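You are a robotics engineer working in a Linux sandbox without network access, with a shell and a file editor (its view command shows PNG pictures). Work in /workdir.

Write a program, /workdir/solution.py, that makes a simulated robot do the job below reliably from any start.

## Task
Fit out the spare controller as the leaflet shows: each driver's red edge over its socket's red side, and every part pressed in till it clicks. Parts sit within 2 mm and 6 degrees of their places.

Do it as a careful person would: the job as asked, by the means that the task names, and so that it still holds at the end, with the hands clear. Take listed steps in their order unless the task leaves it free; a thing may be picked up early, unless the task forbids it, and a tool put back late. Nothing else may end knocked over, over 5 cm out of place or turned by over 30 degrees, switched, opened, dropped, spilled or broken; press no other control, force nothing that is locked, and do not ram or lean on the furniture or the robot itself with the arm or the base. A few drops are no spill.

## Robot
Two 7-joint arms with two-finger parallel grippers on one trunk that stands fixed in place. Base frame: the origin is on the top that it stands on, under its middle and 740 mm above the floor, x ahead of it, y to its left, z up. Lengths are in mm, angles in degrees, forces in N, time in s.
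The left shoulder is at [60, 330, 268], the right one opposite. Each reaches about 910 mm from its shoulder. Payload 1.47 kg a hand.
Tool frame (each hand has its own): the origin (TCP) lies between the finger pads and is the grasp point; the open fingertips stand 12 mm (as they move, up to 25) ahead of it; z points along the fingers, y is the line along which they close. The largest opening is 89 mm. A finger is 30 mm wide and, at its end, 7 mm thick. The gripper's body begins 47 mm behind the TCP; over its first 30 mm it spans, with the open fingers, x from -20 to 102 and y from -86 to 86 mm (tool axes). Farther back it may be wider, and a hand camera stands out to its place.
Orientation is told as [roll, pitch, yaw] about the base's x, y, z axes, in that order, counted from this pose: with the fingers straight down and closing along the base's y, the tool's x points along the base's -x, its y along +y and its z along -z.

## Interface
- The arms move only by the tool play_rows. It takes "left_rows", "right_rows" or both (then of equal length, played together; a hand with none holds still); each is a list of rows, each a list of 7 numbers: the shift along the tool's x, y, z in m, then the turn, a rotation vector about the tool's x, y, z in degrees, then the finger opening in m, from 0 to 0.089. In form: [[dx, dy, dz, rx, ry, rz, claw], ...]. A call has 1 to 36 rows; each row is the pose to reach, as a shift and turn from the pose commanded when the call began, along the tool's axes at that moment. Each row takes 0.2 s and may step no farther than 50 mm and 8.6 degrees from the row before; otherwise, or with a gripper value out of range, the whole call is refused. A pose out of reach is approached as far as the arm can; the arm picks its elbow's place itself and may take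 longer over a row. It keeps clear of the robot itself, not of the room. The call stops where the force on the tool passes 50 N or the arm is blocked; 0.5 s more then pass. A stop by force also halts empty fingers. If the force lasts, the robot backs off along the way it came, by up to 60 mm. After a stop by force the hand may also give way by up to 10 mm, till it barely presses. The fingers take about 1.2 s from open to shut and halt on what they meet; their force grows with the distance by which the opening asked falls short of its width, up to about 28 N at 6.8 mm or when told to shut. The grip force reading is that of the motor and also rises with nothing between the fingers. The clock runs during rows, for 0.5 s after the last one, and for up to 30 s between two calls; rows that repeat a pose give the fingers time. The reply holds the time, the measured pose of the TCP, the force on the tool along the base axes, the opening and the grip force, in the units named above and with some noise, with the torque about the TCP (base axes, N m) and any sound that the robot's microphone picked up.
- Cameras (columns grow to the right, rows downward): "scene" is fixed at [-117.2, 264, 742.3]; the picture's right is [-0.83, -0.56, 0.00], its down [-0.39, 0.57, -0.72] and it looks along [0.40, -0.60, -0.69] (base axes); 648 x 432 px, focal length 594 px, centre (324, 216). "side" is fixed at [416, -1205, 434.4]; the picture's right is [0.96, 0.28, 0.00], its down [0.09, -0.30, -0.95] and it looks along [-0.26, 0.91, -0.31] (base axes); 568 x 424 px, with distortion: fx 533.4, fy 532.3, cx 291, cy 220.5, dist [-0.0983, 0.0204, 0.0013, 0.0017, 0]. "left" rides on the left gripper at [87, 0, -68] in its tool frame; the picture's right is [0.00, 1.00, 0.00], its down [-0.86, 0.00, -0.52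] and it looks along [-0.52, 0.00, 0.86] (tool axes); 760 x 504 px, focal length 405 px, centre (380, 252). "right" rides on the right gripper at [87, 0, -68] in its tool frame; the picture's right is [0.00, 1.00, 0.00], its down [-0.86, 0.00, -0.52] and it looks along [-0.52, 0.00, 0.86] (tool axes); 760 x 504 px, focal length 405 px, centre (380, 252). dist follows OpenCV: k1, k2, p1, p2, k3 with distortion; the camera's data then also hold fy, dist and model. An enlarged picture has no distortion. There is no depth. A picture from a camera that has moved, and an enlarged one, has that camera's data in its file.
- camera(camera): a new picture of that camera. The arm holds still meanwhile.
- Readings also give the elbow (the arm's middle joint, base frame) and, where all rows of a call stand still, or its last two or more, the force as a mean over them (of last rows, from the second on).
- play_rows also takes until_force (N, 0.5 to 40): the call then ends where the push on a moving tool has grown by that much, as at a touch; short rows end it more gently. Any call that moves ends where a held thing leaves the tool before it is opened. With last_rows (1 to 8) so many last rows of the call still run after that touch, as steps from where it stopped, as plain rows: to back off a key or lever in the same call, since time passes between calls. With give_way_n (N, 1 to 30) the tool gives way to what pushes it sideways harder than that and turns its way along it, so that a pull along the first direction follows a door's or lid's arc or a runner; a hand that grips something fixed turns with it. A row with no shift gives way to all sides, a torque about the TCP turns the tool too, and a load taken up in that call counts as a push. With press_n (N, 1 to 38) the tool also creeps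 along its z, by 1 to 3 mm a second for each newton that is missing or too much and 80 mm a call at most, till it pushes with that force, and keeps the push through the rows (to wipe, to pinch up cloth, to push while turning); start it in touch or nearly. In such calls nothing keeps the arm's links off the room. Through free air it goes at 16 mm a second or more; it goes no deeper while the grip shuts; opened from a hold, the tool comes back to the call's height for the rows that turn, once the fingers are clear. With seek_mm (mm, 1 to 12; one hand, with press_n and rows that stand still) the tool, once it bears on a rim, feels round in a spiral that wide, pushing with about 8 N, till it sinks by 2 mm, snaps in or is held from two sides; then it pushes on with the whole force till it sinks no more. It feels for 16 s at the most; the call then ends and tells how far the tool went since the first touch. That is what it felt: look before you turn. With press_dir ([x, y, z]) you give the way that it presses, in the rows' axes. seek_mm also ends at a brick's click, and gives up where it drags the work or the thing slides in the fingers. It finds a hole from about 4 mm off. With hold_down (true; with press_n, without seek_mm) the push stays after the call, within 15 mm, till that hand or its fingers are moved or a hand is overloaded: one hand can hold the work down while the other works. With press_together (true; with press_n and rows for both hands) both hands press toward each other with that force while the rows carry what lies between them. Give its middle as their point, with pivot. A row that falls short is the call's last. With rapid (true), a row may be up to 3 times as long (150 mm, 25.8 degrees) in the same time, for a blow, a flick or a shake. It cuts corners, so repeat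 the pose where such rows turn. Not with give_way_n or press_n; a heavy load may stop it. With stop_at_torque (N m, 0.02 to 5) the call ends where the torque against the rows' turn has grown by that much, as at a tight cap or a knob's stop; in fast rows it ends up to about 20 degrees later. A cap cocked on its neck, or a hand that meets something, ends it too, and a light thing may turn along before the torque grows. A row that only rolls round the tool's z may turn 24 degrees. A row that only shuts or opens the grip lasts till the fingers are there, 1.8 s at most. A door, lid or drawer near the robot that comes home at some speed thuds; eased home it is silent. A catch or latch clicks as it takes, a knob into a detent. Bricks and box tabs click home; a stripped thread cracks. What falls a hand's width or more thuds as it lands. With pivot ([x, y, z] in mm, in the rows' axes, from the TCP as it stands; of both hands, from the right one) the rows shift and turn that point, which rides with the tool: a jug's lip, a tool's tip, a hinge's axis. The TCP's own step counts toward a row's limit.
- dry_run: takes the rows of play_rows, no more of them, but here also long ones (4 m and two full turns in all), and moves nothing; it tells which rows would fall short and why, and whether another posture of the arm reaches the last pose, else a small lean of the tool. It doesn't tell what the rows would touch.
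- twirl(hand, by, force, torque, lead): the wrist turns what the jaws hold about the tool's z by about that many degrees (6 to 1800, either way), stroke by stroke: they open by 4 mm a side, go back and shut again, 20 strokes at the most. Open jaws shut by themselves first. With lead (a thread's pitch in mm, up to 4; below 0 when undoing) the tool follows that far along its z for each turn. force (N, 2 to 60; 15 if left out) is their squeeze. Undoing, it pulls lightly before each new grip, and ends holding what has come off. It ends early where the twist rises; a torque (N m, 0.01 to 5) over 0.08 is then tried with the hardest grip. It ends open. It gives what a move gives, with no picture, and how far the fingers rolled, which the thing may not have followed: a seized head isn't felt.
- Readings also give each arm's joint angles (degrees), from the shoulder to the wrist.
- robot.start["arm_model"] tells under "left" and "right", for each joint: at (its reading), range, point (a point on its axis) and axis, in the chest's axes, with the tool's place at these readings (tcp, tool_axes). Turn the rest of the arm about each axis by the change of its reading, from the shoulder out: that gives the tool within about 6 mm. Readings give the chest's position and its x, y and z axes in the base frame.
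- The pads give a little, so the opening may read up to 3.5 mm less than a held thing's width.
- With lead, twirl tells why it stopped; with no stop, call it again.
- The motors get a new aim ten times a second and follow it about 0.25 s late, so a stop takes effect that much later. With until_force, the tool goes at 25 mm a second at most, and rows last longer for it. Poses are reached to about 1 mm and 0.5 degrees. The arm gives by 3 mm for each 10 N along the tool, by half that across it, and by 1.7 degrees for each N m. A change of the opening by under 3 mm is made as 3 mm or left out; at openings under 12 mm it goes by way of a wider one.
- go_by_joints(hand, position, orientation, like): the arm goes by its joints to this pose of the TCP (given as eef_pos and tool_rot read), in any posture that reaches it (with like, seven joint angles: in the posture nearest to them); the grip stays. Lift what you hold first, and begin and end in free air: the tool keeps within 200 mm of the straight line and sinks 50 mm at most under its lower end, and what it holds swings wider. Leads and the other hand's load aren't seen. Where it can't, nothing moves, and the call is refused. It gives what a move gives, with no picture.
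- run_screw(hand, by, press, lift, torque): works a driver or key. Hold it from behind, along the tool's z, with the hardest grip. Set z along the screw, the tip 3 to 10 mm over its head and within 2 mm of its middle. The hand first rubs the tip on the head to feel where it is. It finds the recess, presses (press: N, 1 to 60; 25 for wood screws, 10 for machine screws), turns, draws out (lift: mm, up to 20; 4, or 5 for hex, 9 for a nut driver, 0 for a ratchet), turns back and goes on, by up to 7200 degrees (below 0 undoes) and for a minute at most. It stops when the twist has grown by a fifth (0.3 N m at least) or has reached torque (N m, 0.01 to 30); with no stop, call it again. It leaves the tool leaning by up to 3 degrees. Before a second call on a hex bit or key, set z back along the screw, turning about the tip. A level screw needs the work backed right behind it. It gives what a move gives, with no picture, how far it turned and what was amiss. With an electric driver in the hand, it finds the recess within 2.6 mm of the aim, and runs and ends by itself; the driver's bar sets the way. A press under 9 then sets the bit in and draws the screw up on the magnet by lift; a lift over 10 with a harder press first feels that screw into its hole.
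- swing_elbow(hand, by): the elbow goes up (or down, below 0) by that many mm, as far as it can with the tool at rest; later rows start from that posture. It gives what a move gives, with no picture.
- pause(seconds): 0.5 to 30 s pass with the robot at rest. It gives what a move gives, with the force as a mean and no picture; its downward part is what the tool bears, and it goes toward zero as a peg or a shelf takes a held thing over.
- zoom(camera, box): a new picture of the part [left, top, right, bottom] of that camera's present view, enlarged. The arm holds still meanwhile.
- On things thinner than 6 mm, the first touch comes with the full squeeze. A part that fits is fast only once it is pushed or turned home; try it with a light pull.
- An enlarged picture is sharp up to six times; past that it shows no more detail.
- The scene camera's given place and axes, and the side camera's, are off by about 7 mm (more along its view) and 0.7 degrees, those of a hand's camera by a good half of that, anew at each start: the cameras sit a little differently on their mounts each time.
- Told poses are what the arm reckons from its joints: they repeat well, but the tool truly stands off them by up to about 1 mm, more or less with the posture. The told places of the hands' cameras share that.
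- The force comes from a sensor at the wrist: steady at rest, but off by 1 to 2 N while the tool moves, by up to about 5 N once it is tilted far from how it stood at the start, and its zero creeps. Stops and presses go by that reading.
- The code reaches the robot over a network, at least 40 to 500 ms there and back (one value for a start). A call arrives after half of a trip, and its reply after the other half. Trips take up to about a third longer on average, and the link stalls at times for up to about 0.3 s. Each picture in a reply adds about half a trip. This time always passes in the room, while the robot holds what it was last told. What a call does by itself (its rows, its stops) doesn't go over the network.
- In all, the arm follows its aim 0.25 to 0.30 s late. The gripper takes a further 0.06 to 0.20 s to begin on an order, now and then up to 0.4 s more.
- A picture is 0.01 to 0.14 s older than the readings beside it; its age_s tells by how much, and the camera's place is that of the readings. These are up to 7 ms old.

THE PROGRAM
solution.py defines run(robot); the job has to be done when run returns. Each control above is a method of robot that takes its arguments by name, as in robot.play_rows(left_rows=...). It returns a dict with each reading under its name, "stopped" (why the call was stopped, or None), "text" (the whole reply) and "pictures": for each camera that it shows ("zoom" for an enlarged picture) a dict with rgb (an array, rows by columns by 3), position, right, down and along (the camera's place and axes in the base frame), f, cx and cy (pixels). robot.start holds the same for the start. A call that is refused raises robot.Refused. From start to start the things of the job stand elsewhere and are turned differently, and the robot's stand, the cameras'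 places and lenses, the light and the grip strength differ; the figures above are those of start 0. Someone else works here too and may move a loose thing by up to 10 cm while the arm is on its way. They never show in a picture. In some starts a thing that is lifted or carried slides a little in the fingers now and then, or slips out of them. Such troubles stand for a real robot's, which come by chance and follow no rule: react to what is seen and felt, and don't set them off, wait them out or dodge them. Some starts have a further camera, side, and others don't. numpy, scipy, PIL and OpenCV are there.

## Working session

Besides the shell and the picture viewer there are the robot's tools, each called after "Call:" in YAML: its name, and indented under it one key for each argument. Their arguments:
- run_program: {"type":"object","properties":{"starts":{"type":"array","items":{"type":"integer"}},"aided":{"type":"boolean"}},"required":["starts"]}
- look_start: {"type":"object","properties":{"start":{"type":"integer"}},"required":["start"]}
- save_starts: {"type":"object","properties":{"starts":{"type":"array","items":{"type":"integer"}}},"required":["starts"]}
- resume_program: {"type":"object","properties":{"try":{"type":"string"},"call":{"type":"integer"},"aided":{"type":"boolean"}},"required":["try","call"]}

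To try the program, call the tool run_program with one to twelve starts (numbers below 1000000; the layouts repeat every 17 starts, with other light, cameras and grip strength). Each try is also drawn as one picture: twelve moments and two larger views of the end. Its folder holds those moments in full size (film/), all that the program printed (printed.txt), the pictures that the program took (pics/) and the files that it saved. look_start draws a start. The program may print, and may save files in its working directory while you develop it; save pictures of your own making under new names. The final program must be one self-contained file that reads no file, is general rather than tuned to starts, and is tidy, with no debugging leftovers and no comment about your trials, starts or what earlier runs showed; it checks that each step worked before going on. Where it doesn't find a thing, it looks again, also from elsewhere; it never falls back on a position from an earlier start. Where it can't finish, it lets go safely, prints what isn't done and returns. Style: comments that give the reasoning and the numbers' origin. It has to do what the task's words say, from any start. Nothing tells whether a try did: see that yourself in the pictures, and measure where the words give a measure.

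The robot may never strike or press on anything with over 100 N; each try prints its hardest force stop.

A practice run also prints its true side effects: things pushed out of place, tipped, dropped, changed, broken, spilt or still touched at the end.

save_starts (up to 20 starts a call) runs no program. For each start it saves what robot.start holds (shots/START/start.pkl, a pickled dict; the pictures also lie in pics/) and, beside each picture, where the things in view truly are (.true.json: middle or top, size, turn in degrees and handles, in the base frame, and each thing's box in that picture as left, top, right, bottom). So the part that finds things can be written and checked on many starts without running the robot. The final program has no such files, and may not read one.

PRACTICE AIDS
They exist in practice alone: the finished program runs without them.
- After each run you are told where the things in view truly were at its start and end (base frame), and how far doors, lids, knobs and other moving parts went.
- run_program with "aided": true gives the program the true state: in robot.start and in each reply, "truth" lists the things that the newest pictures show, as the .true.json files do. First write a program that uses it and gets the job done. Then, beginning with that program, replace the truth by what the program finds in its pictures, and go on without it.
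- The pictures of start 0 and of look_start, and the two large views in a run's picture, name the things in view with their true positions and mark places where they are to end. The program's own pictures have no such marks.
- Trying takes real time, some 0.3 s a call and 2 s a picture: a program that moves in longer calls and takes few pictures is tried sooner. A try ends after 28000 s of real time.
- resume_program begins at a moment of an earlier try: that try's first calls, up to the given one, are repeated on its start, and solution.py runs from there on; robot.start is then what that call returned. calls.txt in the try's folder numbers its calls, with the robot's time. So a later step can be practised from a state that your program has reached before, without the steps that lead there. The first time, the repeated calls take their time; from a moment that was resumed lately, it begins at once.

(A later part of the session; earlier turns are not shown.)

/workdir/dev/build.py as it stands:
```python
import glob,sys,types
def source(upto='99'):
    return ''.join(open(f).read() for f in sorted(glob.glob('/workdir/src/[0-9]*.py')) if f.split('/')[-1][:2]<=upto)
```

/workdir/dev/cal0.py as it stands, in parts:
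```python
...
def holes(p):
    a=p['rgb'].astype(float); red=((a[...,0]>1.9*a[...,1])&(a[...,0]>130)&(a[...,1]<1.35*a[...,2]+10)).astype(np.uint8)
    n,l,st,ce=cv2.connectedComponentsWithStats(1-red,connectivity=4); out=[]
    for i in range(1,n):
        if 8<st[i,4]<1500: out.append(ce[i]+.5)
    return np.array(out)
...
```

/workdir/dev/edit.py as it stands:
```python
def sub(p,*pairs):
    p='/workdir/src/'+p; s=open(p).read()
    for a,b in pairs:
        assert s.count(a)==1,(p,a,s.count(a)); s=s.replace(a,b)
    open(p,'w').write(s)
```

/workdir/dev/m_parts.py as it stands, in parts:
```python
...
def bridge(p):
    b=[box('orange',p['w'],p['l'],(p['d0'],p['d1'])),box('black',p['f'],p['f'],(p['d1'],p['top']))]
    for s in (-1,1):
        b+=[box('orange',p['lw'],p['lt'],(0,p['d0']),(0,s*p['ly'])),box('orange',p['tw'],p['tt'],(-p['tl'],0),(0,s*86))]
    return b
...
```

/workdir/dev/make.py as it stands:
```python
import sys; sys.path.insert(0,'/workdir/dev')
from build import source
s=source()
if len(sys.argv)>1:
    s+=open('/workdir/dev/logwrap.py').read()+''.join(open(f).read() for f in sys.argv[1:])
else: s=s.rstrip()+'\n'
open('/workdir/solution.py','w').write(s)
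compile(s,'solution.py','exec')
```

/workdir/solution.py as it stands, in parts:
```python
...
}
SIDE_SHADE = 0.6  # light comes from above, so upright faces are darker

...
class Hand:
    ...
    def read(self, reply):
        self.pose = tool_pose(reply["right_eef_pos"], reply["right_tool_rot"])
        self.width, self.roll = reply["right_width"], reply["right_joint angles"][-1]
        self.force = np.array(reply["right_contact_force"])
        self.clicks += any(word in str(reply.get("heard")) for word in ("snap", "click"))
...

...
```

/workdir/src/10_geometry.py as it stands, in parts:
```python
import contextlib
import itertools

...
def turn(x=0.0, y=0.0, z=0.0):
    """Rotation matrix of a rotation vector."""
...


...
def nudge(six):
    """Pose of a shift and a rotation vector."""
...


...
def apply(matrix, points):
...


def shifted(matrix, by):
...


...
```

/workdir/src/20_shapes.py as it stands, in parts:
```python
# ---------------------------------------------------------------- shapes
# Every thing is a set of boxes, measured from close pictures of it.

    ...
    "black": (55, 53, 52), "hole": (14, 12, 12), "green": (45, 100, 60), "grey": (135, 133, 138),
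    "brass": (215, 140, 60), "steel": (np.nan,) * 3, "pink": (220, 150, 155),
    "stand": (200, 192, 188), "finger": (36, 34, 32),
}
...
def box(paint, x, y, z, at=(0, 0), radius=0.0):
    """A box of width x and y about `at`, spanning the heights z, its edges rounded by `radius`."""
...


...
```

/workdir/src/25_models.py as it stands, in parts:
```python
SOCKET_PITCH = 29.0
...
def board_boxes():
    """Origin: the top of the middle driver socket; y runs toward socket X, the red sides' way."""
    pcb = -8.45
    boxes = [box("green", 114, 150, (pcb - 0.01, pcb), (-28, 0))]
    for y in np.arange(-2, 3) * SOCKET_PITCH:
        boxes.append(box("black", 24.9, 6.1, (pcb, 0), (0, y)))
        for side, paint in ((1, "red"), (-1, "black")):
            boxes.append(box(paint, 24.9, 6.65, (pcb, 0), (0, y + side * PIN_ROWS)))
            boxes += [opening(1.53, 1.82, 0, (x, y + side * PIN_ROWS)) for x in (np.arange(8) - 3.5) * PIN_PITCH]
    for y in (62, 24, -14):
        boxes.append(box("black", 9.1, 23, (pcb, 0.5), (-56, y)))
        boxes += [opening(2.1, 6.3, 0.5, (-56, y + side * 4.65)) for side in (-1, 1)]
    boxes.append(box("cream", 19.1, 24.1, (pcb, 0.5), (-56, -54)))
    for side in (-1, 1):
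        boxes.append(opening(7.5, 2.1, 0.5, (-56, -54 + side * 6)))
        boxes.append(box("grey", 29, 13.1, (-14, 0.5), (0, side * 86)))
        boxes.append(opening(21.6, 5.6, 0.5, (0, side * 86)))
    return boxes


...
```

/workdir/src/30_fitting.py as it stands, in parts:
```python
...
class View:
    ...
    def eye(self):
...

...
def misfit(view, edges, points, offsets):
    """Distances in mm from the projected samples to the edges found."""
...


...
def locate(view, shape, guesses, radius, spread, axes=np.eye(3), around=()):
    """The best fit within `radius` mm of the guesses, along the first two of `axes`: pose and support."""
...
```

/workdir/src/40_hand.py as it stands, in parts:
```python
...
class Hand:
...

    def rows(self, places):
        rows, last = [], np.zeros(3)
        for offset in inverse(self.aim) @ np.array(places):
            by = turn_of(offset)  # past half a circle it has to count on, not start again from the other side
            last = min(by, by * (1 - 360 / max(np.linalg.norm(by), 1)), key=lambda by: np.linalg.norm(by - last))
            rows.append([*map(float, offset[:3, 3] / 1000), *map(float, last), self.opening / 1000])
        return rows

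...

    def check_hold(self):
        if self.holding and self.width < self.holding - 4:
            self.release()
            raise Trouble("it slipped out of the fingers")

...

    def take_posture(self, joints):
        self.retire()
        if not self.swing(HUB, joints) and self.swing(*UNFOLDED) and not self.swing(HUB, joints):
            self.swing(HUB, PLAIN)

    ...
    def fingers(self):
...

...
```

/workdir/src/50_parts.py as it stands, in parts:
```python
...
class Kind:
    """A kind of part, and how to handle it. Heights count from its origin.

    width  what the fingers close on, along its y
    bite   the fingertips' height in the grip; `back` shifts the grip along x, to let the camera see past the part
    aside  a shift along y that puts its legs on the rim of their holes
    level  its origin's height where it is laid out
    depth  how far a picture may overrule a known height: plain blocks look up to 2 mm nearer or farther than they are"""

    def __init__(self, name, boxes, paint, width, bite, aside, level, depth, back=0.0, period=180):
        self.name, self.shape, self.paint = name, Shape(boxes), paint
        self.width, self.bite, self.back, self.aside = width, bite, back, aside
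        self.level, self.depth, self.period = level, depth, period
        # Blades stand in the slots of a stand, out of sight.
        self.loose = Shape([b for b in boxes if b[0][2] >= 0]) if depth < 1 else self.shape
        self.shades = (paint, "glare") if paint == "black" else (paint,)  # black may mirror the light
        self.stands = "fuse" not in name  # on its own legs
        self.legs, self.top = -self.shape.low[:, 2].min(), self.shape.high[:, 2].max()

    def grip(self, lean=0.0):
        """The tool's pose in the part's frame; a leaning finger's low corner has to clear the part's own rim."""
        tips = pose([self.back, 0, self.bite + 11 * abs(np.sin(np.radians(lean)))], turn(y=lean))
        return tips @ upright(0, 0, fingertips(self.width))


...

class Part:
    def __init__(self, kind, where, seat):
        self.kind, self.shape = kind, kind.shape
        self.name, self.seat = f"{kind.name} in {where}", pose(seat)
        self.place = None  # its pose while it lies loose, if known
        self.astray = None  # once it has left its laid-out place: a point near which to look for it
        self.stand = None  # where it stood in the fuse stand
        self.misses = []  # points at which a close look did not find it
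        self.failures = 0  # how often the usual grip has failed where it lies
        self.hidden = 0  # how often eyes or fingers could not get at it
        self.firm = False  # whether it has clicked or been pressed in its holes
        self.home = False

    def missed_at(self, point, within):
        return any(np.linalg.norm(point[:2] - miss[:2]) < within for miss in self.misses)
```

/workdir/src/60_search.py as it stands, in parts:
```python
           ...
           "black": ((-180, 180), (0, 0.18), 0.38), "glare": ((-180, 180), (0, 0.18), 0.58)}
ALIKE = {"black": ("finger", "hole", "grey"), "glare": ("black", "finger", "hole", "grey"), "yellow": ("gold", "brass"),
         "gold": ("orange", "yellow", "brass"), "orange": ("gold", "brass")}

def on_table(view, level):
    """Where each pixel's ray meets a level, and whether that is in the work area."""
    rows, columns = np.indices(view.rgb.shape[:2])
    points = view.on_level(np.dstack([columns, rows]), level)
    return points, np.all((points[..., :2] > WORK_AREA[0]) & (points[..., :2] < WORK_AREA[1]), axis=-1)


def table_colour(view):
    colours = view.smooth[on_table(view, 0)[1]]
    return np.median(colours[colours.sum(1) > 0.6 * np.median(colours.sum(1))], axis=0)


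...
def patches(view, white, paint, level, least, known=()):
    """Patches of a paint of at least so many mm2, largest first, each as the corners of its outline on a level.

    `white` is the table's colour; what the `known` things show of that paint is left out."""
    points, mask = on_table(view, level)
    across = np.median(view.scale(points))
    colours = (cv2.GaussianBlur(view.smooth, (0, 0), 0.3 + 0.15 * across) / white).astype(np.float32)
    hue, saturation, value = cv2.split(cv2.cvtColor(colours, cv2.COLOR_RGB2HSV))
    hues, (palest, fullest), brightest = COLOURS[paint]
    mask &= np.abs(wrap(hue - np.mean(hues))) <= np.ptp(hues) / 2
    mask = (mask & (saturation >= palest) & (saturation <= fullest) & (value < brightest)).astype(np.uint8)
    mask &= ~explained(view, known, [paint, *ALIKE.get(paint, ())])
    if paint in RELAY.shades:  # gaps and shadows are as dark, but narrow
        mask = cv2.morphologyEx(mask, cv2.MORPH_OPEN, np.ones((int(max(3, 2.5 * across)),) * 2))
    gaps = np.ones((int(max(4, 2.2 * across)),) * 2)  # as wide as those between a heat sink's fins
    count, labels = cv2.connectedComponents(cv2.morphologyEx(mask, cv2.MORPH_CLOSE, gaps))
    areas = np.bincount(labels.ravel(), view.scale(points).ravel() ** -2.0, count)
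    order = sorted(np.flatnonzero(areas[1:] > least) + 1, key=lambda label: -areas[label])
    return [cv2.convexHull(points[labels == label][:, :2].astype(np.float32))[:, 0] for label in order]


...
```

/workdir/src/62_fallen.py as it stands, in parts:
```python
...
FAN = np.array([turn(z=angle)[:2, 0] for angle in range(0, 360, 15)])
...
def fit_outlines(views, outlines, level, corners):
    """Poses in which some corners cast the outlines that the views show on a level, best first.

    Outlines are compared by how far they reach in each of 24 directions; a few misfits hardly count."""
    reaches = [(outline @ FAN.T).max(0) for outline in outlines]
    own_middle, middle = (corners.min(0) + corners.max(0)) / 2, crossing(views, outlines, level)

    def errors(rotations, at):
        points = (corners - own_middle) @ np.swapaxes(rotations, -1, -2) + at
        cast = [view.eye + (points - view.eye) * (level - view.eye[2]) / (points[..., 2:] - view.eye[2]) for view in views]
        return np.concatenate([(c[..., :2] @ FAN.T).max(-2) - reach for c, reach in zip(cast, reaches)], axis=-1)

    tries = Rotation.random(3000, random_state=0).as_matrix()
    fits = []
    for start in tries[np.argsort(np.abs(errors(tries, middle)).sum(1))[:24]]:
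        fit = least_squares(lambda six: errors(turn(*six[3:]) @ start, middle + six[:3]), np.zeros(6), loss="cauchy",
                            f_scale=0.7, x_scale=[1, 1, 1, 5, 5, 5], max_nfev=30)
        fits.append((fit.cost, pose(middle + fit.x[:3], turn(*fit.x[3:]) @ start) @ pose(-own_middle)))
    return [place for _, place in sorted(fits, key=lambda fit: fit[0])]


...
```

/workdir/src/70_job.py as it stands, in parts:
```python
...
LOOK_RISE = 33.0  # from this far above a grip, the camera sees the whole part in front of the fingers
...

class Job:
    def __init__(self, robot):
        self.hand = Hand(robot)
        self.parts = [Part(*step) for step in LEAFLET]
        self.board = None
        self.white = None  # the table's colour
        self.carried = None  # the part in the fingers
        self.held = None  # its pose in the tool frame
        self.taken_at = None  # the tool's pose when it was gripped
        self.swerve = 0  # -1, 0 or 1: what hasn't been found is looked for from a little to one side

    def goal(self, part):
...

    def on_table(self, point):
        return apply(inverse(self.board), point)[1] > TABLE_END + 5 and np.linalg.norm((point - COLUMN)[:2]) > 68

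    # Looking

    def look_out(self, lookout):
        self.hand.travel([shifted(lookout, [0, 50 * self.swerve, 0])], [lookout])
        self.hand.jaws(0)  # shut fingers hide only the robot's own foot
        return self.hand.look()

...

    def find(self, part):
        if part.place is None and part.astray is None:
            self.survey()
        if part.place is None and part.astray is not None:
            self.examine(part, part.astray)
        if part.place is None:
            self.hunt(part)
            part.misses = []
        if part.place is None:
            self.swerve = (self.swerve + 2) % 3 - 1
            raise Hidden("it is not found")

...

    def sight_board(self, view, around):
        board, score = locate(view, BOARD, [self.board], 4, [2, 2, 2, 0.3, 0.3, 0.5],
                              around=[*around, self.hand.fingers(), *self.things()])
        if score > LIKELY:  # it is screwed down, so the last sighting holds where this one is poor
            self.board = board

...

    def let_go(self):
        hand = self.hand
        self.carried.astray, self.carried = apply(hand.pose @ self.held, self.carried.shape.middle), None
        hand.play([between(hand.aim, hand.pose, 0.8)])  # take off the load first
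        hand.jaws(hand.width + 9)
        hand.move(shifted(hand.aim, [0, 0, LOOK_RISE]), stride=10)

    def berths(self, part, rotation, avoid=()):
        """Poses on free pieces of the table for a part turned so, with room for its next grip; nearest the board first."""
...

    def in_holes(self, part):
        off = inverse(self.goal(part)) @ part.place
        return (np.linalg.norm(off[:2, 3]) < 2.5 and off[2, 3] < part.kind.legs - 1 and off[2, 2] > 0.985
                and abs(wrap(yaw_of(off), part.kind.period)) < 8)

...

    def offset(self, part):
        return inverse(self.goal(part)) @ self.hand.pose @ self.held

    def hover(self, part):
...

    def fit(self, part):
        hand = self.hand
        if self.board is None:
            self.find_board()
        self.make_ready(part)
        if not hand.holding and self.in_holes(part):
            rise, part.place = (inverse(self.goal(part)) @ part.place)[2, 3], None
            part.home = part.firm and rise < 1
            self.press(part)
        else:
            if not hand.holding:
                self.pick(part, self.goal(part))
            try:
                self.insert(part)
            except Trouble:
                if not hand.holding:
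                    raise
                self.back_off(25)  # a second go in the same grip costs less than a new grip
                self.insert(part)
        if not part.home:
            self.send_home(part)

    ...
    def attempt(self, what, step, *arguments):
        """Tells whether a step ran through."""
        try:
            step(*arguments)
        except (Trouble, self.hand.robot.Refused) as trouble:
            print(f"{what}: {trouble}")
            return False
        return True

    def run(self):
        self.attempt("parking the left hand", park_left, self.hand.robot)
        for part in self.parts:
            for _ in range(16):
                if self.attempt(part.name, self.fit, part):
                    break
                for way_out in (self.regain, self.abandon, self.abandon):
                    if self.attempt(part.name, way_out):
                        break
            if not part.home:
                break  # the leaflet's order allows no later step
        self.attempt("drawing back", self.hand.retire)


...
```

View /tmp/s.png

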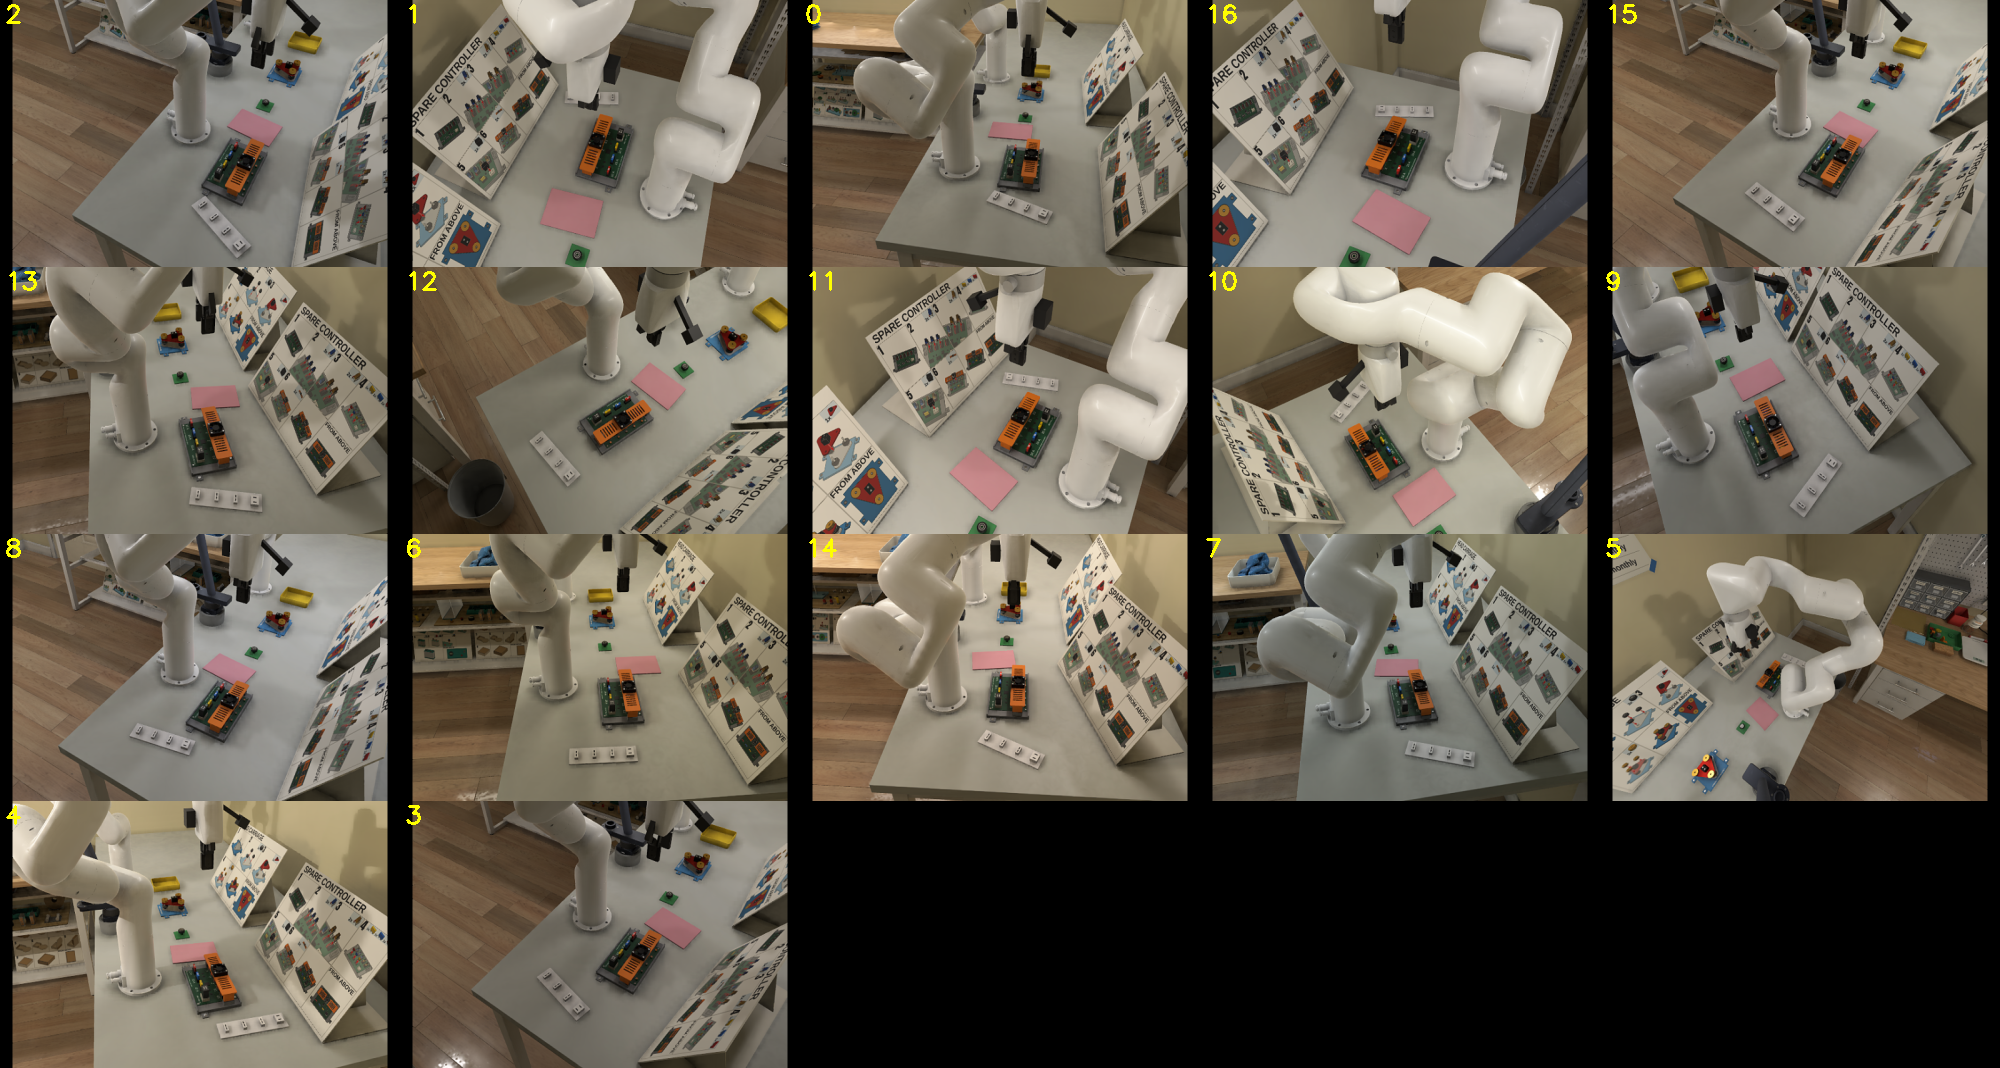

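```bash
cd /workdir; python3 dev/make.py; python3 -m pyflakes solution.py 2>&1 | head; python3 - <<'EOF'
import re,ast,collections
s=open('/workdir/solution.py').read()
names=collections.Counter(re.findall(r'[A-Za-z_]\w*',re.sub(r'""".*?"""|#.*?\n','',s,flags=re.S)))
t=ast.parse(s); defs=set()
for n in ast.walk(t):
    if isinstance(n,(ast.FunctionDef,ast.ClassDef)): defs.add(n.name); 
    if isinstance(n,ast.Name) and isinstance(n.ctx,ast.Store): defs.add(n.id)
    if isinstance(n,ast.Attribute) and isinstance(n.ctx,ast.Store): defs.add(n.attr)
    if isinstance(n,ast.arg): defs.add(n.arg)
print([d for d in defs if names[d]<2])
for p in re.findall(r'"(\w+)": \(',s[s.index('PAINT ='):s.index('SIDE_SHADE')]):
    if s.count(f'"{p}"')<2: print('paint',p)
# unused locals
for f in ast.walk(t):
    if isinstance(f,ast.FunctionDef):
        st={n.id for n in ast.walk(f) if isinstance(n,ast.Name) and isinstance(n.ctx,ast.Store)}|{a.arg for a in f.args.args}
        ld={n.id for n in ast.walk(f) if isinstance(n,ast.Name) and isinstance(n.ctx,ast.Load)}
        if st-ld-{'_','self'}: print(f.name,st-ld-{'_','self'})
print(len(s.splitlines()))
EOF
grep -nE '^.{121,}$' src/*.py | cut -c1-175
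```

```text
python3.13: No module named pyflakes
[]
paint pink
1795
src/25_models.py:30:        boxes += [box("grey", 3, 196, (-14, -6), (-28 + side * 61, 0)), box("grey", 16, 18, (-20, -15), (-71, side * 106))]
src/30_fitting.py:193:        columns, rows = np.clip(np.round((edges.pixels + 0.5) * shrink - 0.5), 0, np.array(small.shape[1::-1]) - 1).astype(int).T + 2
src/50_parts.py:10:    depth  how far a picture may overrule a known height: plain blocks look up to 2 mm nearer or farther than they are"""
src/60_search.py:29:    boxes = [(corners, paint) for shape, place in known for corners, paint in zip(apply(place, shape.box_corners), shape.paints)]
src/60_search.py:60:    """The rectangle round an outline that is most like `size` (x, y), even with a corner hidden: middle, yaw, misfit."""
src/62_fallen.py:36:        cast = [view.eye + (points - view.eye) * (level - view.eye[2]) / (points[..., 2:] - view.eye[2]) for view in views]
src/64_grips.py:127:    """Rotations in which a part may be laid down with the same side up, facing as its next step needs; nearest first."""
src/70_job.py:97:        place, score = locate(view, kind.loose, guesses, radius, [3, 3, kind.depth, 0.3, 0.3, 6], around=[self.hand.fingers()])
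src/70_job.py:184:        way = [shifted(seen, [0, 0, LOOK_RISE]), seen @ nudge([-4, 0, -2, 0, 0, 4]), seen @ nudge([-4, 0, -2, 0, 0, -4]),
src/70_job.py:228:        """Poses on free pieces of the table for a part turned so, with room for its next grip; nearest the board first."""
src/70_job.py:291:        wanted, others = ([berth for rotation in rotations for berth in itertools.islice(self.berths(part, rotation), 1)]
src/70_job.py:327:        """Give the part a quarter turn. Standing, it is put down for the usual grip; a fuse can't stand, and stays held."""
src/70_job.py:439:        for force, rock in ((6, 0), (13, 0), (17, 0.7), (20, 0.7), (20, 1.0), (20, 1.0), (20, 1.3), (20, 1.3), (20, 1.3)):
```

```bash
cd /workdir && python3 - <<'EOF'
exec(open('/workdir/dev/edit.py').read())
sub('10_geometry.py',('import contextlib\n','''"""Fit out the spare controller in the leaflet's order: five drivers, three fuses, the relay and the fan bridge.

The right hand does all the work and sees with its own camera. Each thing is a model made of boxes, whose edges
are fitted to enlarged pictures. The holes leave only about 0.5 mm of play, less than the camera's errors, so a
held part and the board are always measured in the same picture, and a touch on the socket's rim fixes the height.
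A part counts as home once it has clicked or borne the full push, and a picture shows it on its seat.

A part that has been moved is looked for again; one that has fallen is found as it lies, and stood up.
"""

import contextlib
'''))
sub('20_shapes.py',(', "pink": (220, 150, 155),\n    "stand"',',\n    "stand"'),
('# Every thing is a set of boxes, measured from close pictures of it.','# Every thing is a set of boxes. Their sizes are measured from close pictures of it.'))
sub('25_models.py',('''        boxes += [box("grey", 3, 196, (-14, -6), (-28 + side * 61, 0)), box("grey", 16, 18, (-20, -15), (-71, side * 106))]
''','''        boxes.append(box("grey", 3, 196, (-14, -6), (-28 + side * 61, 0)))  # rim
        boxes.append(box("grey", 16, 18, (-20, -15), (-71, side * 106)))  # screw lug
'''),
('''    for y in np.arange(-2, 3) * SOCKET_PITCH:
        boxes.append(box("black", 24.9''','''    for y in np.arange(-2, 3) * SOCKET_PITCH:  # driver sockets
        boxes.append(box("black", 24.9'''),
('    for y in (62, 24, -14):\n','    for y in (62, 24, -14):  # fuse holders\n'),
('(pcb, 0.5), (-56, -54)))\n    for side in (-1, 1):\n','(pcb, 0.5), (-56, -54)))  # relay socket\n    for side in (-1, 1):  # its slots, and the bridge\'s posts\n'))
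sub('30_fitting.py',('''        columns, rows = np.clip(np.round((edges.pixels + 0.5) * shrink - 0.5), 0, np.array(small.shape[1::-1]) - 1).astype(int).T + 2
''','''        pixels = np.clip(np.round((edges.pixels + 0.5) * shrink - 0.5), 0, np.array(small.shape[1::-1]) - 1)
        columns, rows = pixels.astype(int).T + 2
'''))
sub('50_parts.py',('''    depth  how far a picture may overrule a known height: plain blocks look up to 2 mm nearer or farther than they are"""''',
'''    depth  how far a picture may overrule a known height; it tells the distance of a plain block only to 2 mm
    period the least turn about z after which it fits again"""'''),
('''    width  what the fingers''','''    width   what the fingers'''),('    bite   the','    bite    the'),('    aside  a shift','    aside   a shift'),('    level  its','    level   its'),('    depth  how','    depth   how'),('    period the','    period  the'))
sub('60_search.py',('''    boxes = [(corners, paint) for shape, place in known for corners, paint in zip(apply(place, shape.box_corners), shape.paints)]
''','''    boxes = [box for shape, place in known for box in zip(apply(place, shape.box_corners), shape.paints)]
'''),
('"""The rectangle round an outline that is most like `size` (x, y), even with a corner hidden: middle, yaw, misfit."""','"""Middle, yaw and misfit of the rectangle round an outline that is most like `size`; a corner may be hidden."""'),
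('def on_table(view, level):','def work_pixels(view, level):'),('view.smooth[on_table(view, 0)[1]]','view.smooth[work_pixels(view, 0)[1]]'),('points, mask = on_table(view, level)','points, mask = work_pixels(view, level)'),
('ALIKE = {','# Paints of the models that may pass for each of those.\nALIKE = {'))
sub('62_fallen.py',('''        cast = [view.eye + (points - view.eye) * (level - view.eye[2]) / (points[..., 2:] - view.eye[2]) for view in views]
''','''        cast = [eye + (points - eye) * (level - eye[2]) / (points[..., 2:] - eye[2]) for eye in eyes]
'''),('''    reaches = [(outline @ FAN.T).max(0) for outline in outlines]
    own_middle''','''    reaches, eyes = [(outline @ FAN.T).max(0) for outline in outlines], [view.eye for view in views]
    own_middle'''))
sub('64_grips.py',('"""Rotations in which a part may be laid down with the same side up, facing as its next step needs; nearest first."""','"""Rotations for laying a part down, the same side up and facing as its next step needs; nearest first."""'))
sub('70_job.py',('''        place, score = locate(view, kind.loose, guesses, radius, [3, 3, kind.depth, 0.3, 0.3, 6], around=[self.hand.fingers()])
''','''        spread = [3, 3, kind.depth, 0.3, 0.3, 6]
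        place, score = locate(view, kind.loose, guesses, radius, spread, around=[self.hand.fingers()])
'''),
('''        way = [shifted(seen, [0, 0, LOOK_RISE]), seen @ nudge([-4, 0, -2, 0, 0, 4]), seen @ nudge([-4, 0, -2, 0, 0, -4]),
''','''        way = [shifted(seen, [0, 0, LOOK_RISE]), *[seen @ nudge([-4, 0, -2, 0, 0, off]) for off in (4, -4)],
'''),
('"""Poses on free pieces of the table for a part turned so, with room for its next grip; nearest the board first."""','"""Free places on the table for a part turned so, with room for its next grip; nearest the board first."""'),
('''        wanted, others = ([berth for rotation in rotations for berth in itertools.islice(self.berths(part, rotation), 1)]
                          for rotations in (rests, makeshifts))
''','''        wanted, others = ([berth for way in ways for berth in itertools.islice(self.berths(part, way), 1)]
                          for ways in (rests, makeshifts))
'''),
('"""Give the part a quarter turn. Standing, it is put down for the usual grip; a fuse can\'t stand, and stays held."""','"""Give the part a quarter turn, and put it down for its next grip; a fuse can\'t stand, and stays held."""'),
('for force, rock in ((6, 0), (13, 0), (17, 0.7), (20, 0.7), (20, 1.0), (20, 1.0), (20, 1.3), (20, 1.3), (20, 1.3)):','for force, rock in [(6, 0), (13, 0), (17, 0.7), (20, 0.7)] + [(20, 1.0)] * 2 + [(20, 1.3)] * 3:'),
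('''        except (Trouble, self.hand.robot.Refused) as trouble:
''','''        except (Trouble, self.hand.robot.Refused, ValueError) as trouble:  # the last: a fit with nothing to go by
'''),
('''    def on_table(self, point):
''','''    def on_table(self, point):
        """Whether a point is neither beyond the table's end nor on the arm's foot, which is 68 mm in radius."""
'''),
('''    def look_out(self, lookout):
''','''    def look_out(self, lookout):
        """A wide picture from one of the lookouts."""
'''),
('''    def find(self, part):
''','''    def find(self, part):
        """Where it was laid out, else where it was last, else anywhere."""
'''),
('''    def sight_board(self, view, around):
''','''    def sight_board(self, view, around):
        """Fit the board anew, since the arm's own errors change with its posture."""
'''),
('''    def let_go(self):
''','''    def let_go(self):
        """Open a little, so as not to brush the neighbours, and rise to where the camera sees the part."""
'''),
('''    def in_holes(self, part):
''','''    def in_holes(self, part):
        """Whether the part, as last seen, stands with its legs in their holes."""
'''),
('''    def offset(self, part):
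''','''    def offset(self, part):
        """The held part's pose, counted from its seat."""
'''),
('''    def fit(self, part):
''','''    def fit(self, part):
        """One go at getting a part home, from whatever state it is in."""
'''),
('''            for _ in range(16):
                if self.attempt''','''            for _ in range(16):  # a part that has fallen into a narrow place may take several goes
                if self.attempt'''),
('''class Job:
''','''class Job:
    """What is known of the table, and the steps of the work. A step that fails raises Trouble, and is tried anew."""

'''))
sub('50_parts.py',('''class Part:
''','''class Part:
    """One step of the leaflet, and what is known of the part that it takes."""

'''))
sub('40_hand.py',('''    def rows(self, places):
''','''    def rows(self, places):
        """Poses as the robot takes them: counted from the commanded pose, in the tool's axes."""
'''),
('''    def check_hold(self):
''','''    def check_hold(self):
        """The pads give by 3 mm at most (`holding` is 1 mm over the reading), so a narrower grip is an empty one."""
'''),
('''    def take_posture(self, joints):
''','''    def take_posture(self, joints):
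        """Change the arm's posture at the hub, where the swing can meet nothing."""
'''))
EOF
sed -i 's/        """The pads give by 3 mm at most (`holding` is 1 mm over the reading), so a narrower grip is an empty one."""/        """Fingers that have shut by a further 3 mm have lost their part."""/' src/40_hand.py
python3 dev/make.py; grep -nE '^.{121,}$' solution.py; sed -n 1,30p solution.py; grep -n -B2 -A12 "^PAINT" solution.py; grep -n -A14 "^class Kind" solution.py; grep -nE "open\(|pickle|import |print\(|trial|start [0-9]" solution.py
```

```text
"""Fit out the spare controller in the leaflet's order: five drivers, three fuses, the relay and the fan bridge.

The right hand does all the work and sees with its own camera. Each thing is a model made of boxes, whose edges
are fitted to enlarged pictures. The holes leave only about 0.5 mm of play, less than the camera's errors, so a
held part and the board are always measured in the same picture, and a touch on the socket's rim fixes the height.
A part counts as home once it has clicked or borne the full push, and a picture shows it on its seat.

A part that has been moved is looked for again; one that has fallen is found as it lies, and stood up.
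"""

import contextlib
import itertools

import cv2
import numpy as np
from scipy.optimize import least_squares
from scipy.spatial.transform import Rotation

# ---------------------------------------------------------------- geometry
# Poses are 4 x 4 matrices in the base frame; lengths are mm, angles degrees.

TOOL_DOWN = np.diag([-1.0, 1.0, -1.0])  # the tool's axes at roll = pitch = yaw = 0


def pose(position=(0, 0, 0), rotation=np.eye(3)):
    matrix = np.eye(4)
    matrix[:3, :3], matrix[:3, 3] = rotation, position
    return matrix


80-# Every thing is a set of boxes. Their sizes are measured from close pictures of it.
81-
82:PAINT = {  # rough RGB of an upward face; only the direction of a difference is used
83-    "red": (205, 45, 40), "blue": (35, 95, 200), "gold": (205, 140, 35), "yellow": (220, 180, 30),
84-    "orange": (230, 120, 40), "white": (225, 220, 205), "cream": (200, 192, 160),
85-    "black": (55, 53, 52), "hole": (14, 12, 12), "green": (45, 100, 60), "grey": (135, 133, 138),
86-    "brass": (215, 140, 60), "steel": (np.nan,) * 3,
87-    "stand": (200, 192, 188), "finger": (36, 34, 32),
88-}
89-SIDE_SHADE = 0.6  # light comes from above, so upright faces are darker
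90-
91-
92-def box(paint, x, y, z, at=(0, 0), radius=0.0):
93-    """A box of width x and y about `at`, spanning the heights z, its edges rounded by `radius`."""
94-    return (at[0] - x / 2, at[1] - y / 2, z[0]), (at[0] + x / 2, at[1] + y / 2, z[1]), paint, radius
766:class Kind:
767-    """A kind of part, and how to handle it. Heights count from its origin.
768-
769-    width   what the fingers close on, along its y
770-    bite    the fingertips' height in the grip; `back` shifts the grip along x, to let the camera see past the part
771-    aside   a shift along y that puts its legs on the rim of their holes
772-    level   its origin's height where it is laid out
773-    depth   how far a picture may overrule a known height; it tells the distance of a plain block only to 2 mm
774-    period  the least turn about z after which it fits again"""
775-
776-    def __init__(self, name, boxes, paint, width, bite, aside, level, depth, back=0.0, period=180):
777-        self.name, self.shape, self.paint = name, Shape(boxes), paint
778-        self.width, self.bite, self.back, self.aside = width, bite, back, aside
779-        self.level, self.depth, self.period = level, depth, period
780-        # Blades stand in the slots of a stand, out of sight.
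11:import contextlib
12:import itertools
14:import cv2
15:import numpy as np
16:from scipy.optimize import least_squares
17:from scipy.spatial.transform import Rotation
1803:            print(f"{what}: {trouble}")
1825:    print("Not done: " + ", ".join(left) if left else "All ten parts are pressed home.")
```

```bash
cd /workdir && python3 - <<'EOF'
exec(open('/workdir/dev/edit.py').read())
sub('20_shapes.py',('''    "brass": (215, 140, 60), "steel": (np.nan,) * 3,
    "stand": (200, 192, 188), "finger": (36, 34, 32),
''','''    "brass": (215, 140, 60), "stand": (200, 192, 188), "finger": (36, 34, 32),
    "steel": (np.nan,) * 3,  # it mirrors what is around it
'''))
EOF
python3 dev/make.py; cp solution.py old/solution_clean1.py; md5sum solution.py
```

```text
8ee0d30435a1b5cb392dda2269a6b9a2  solution.py
```

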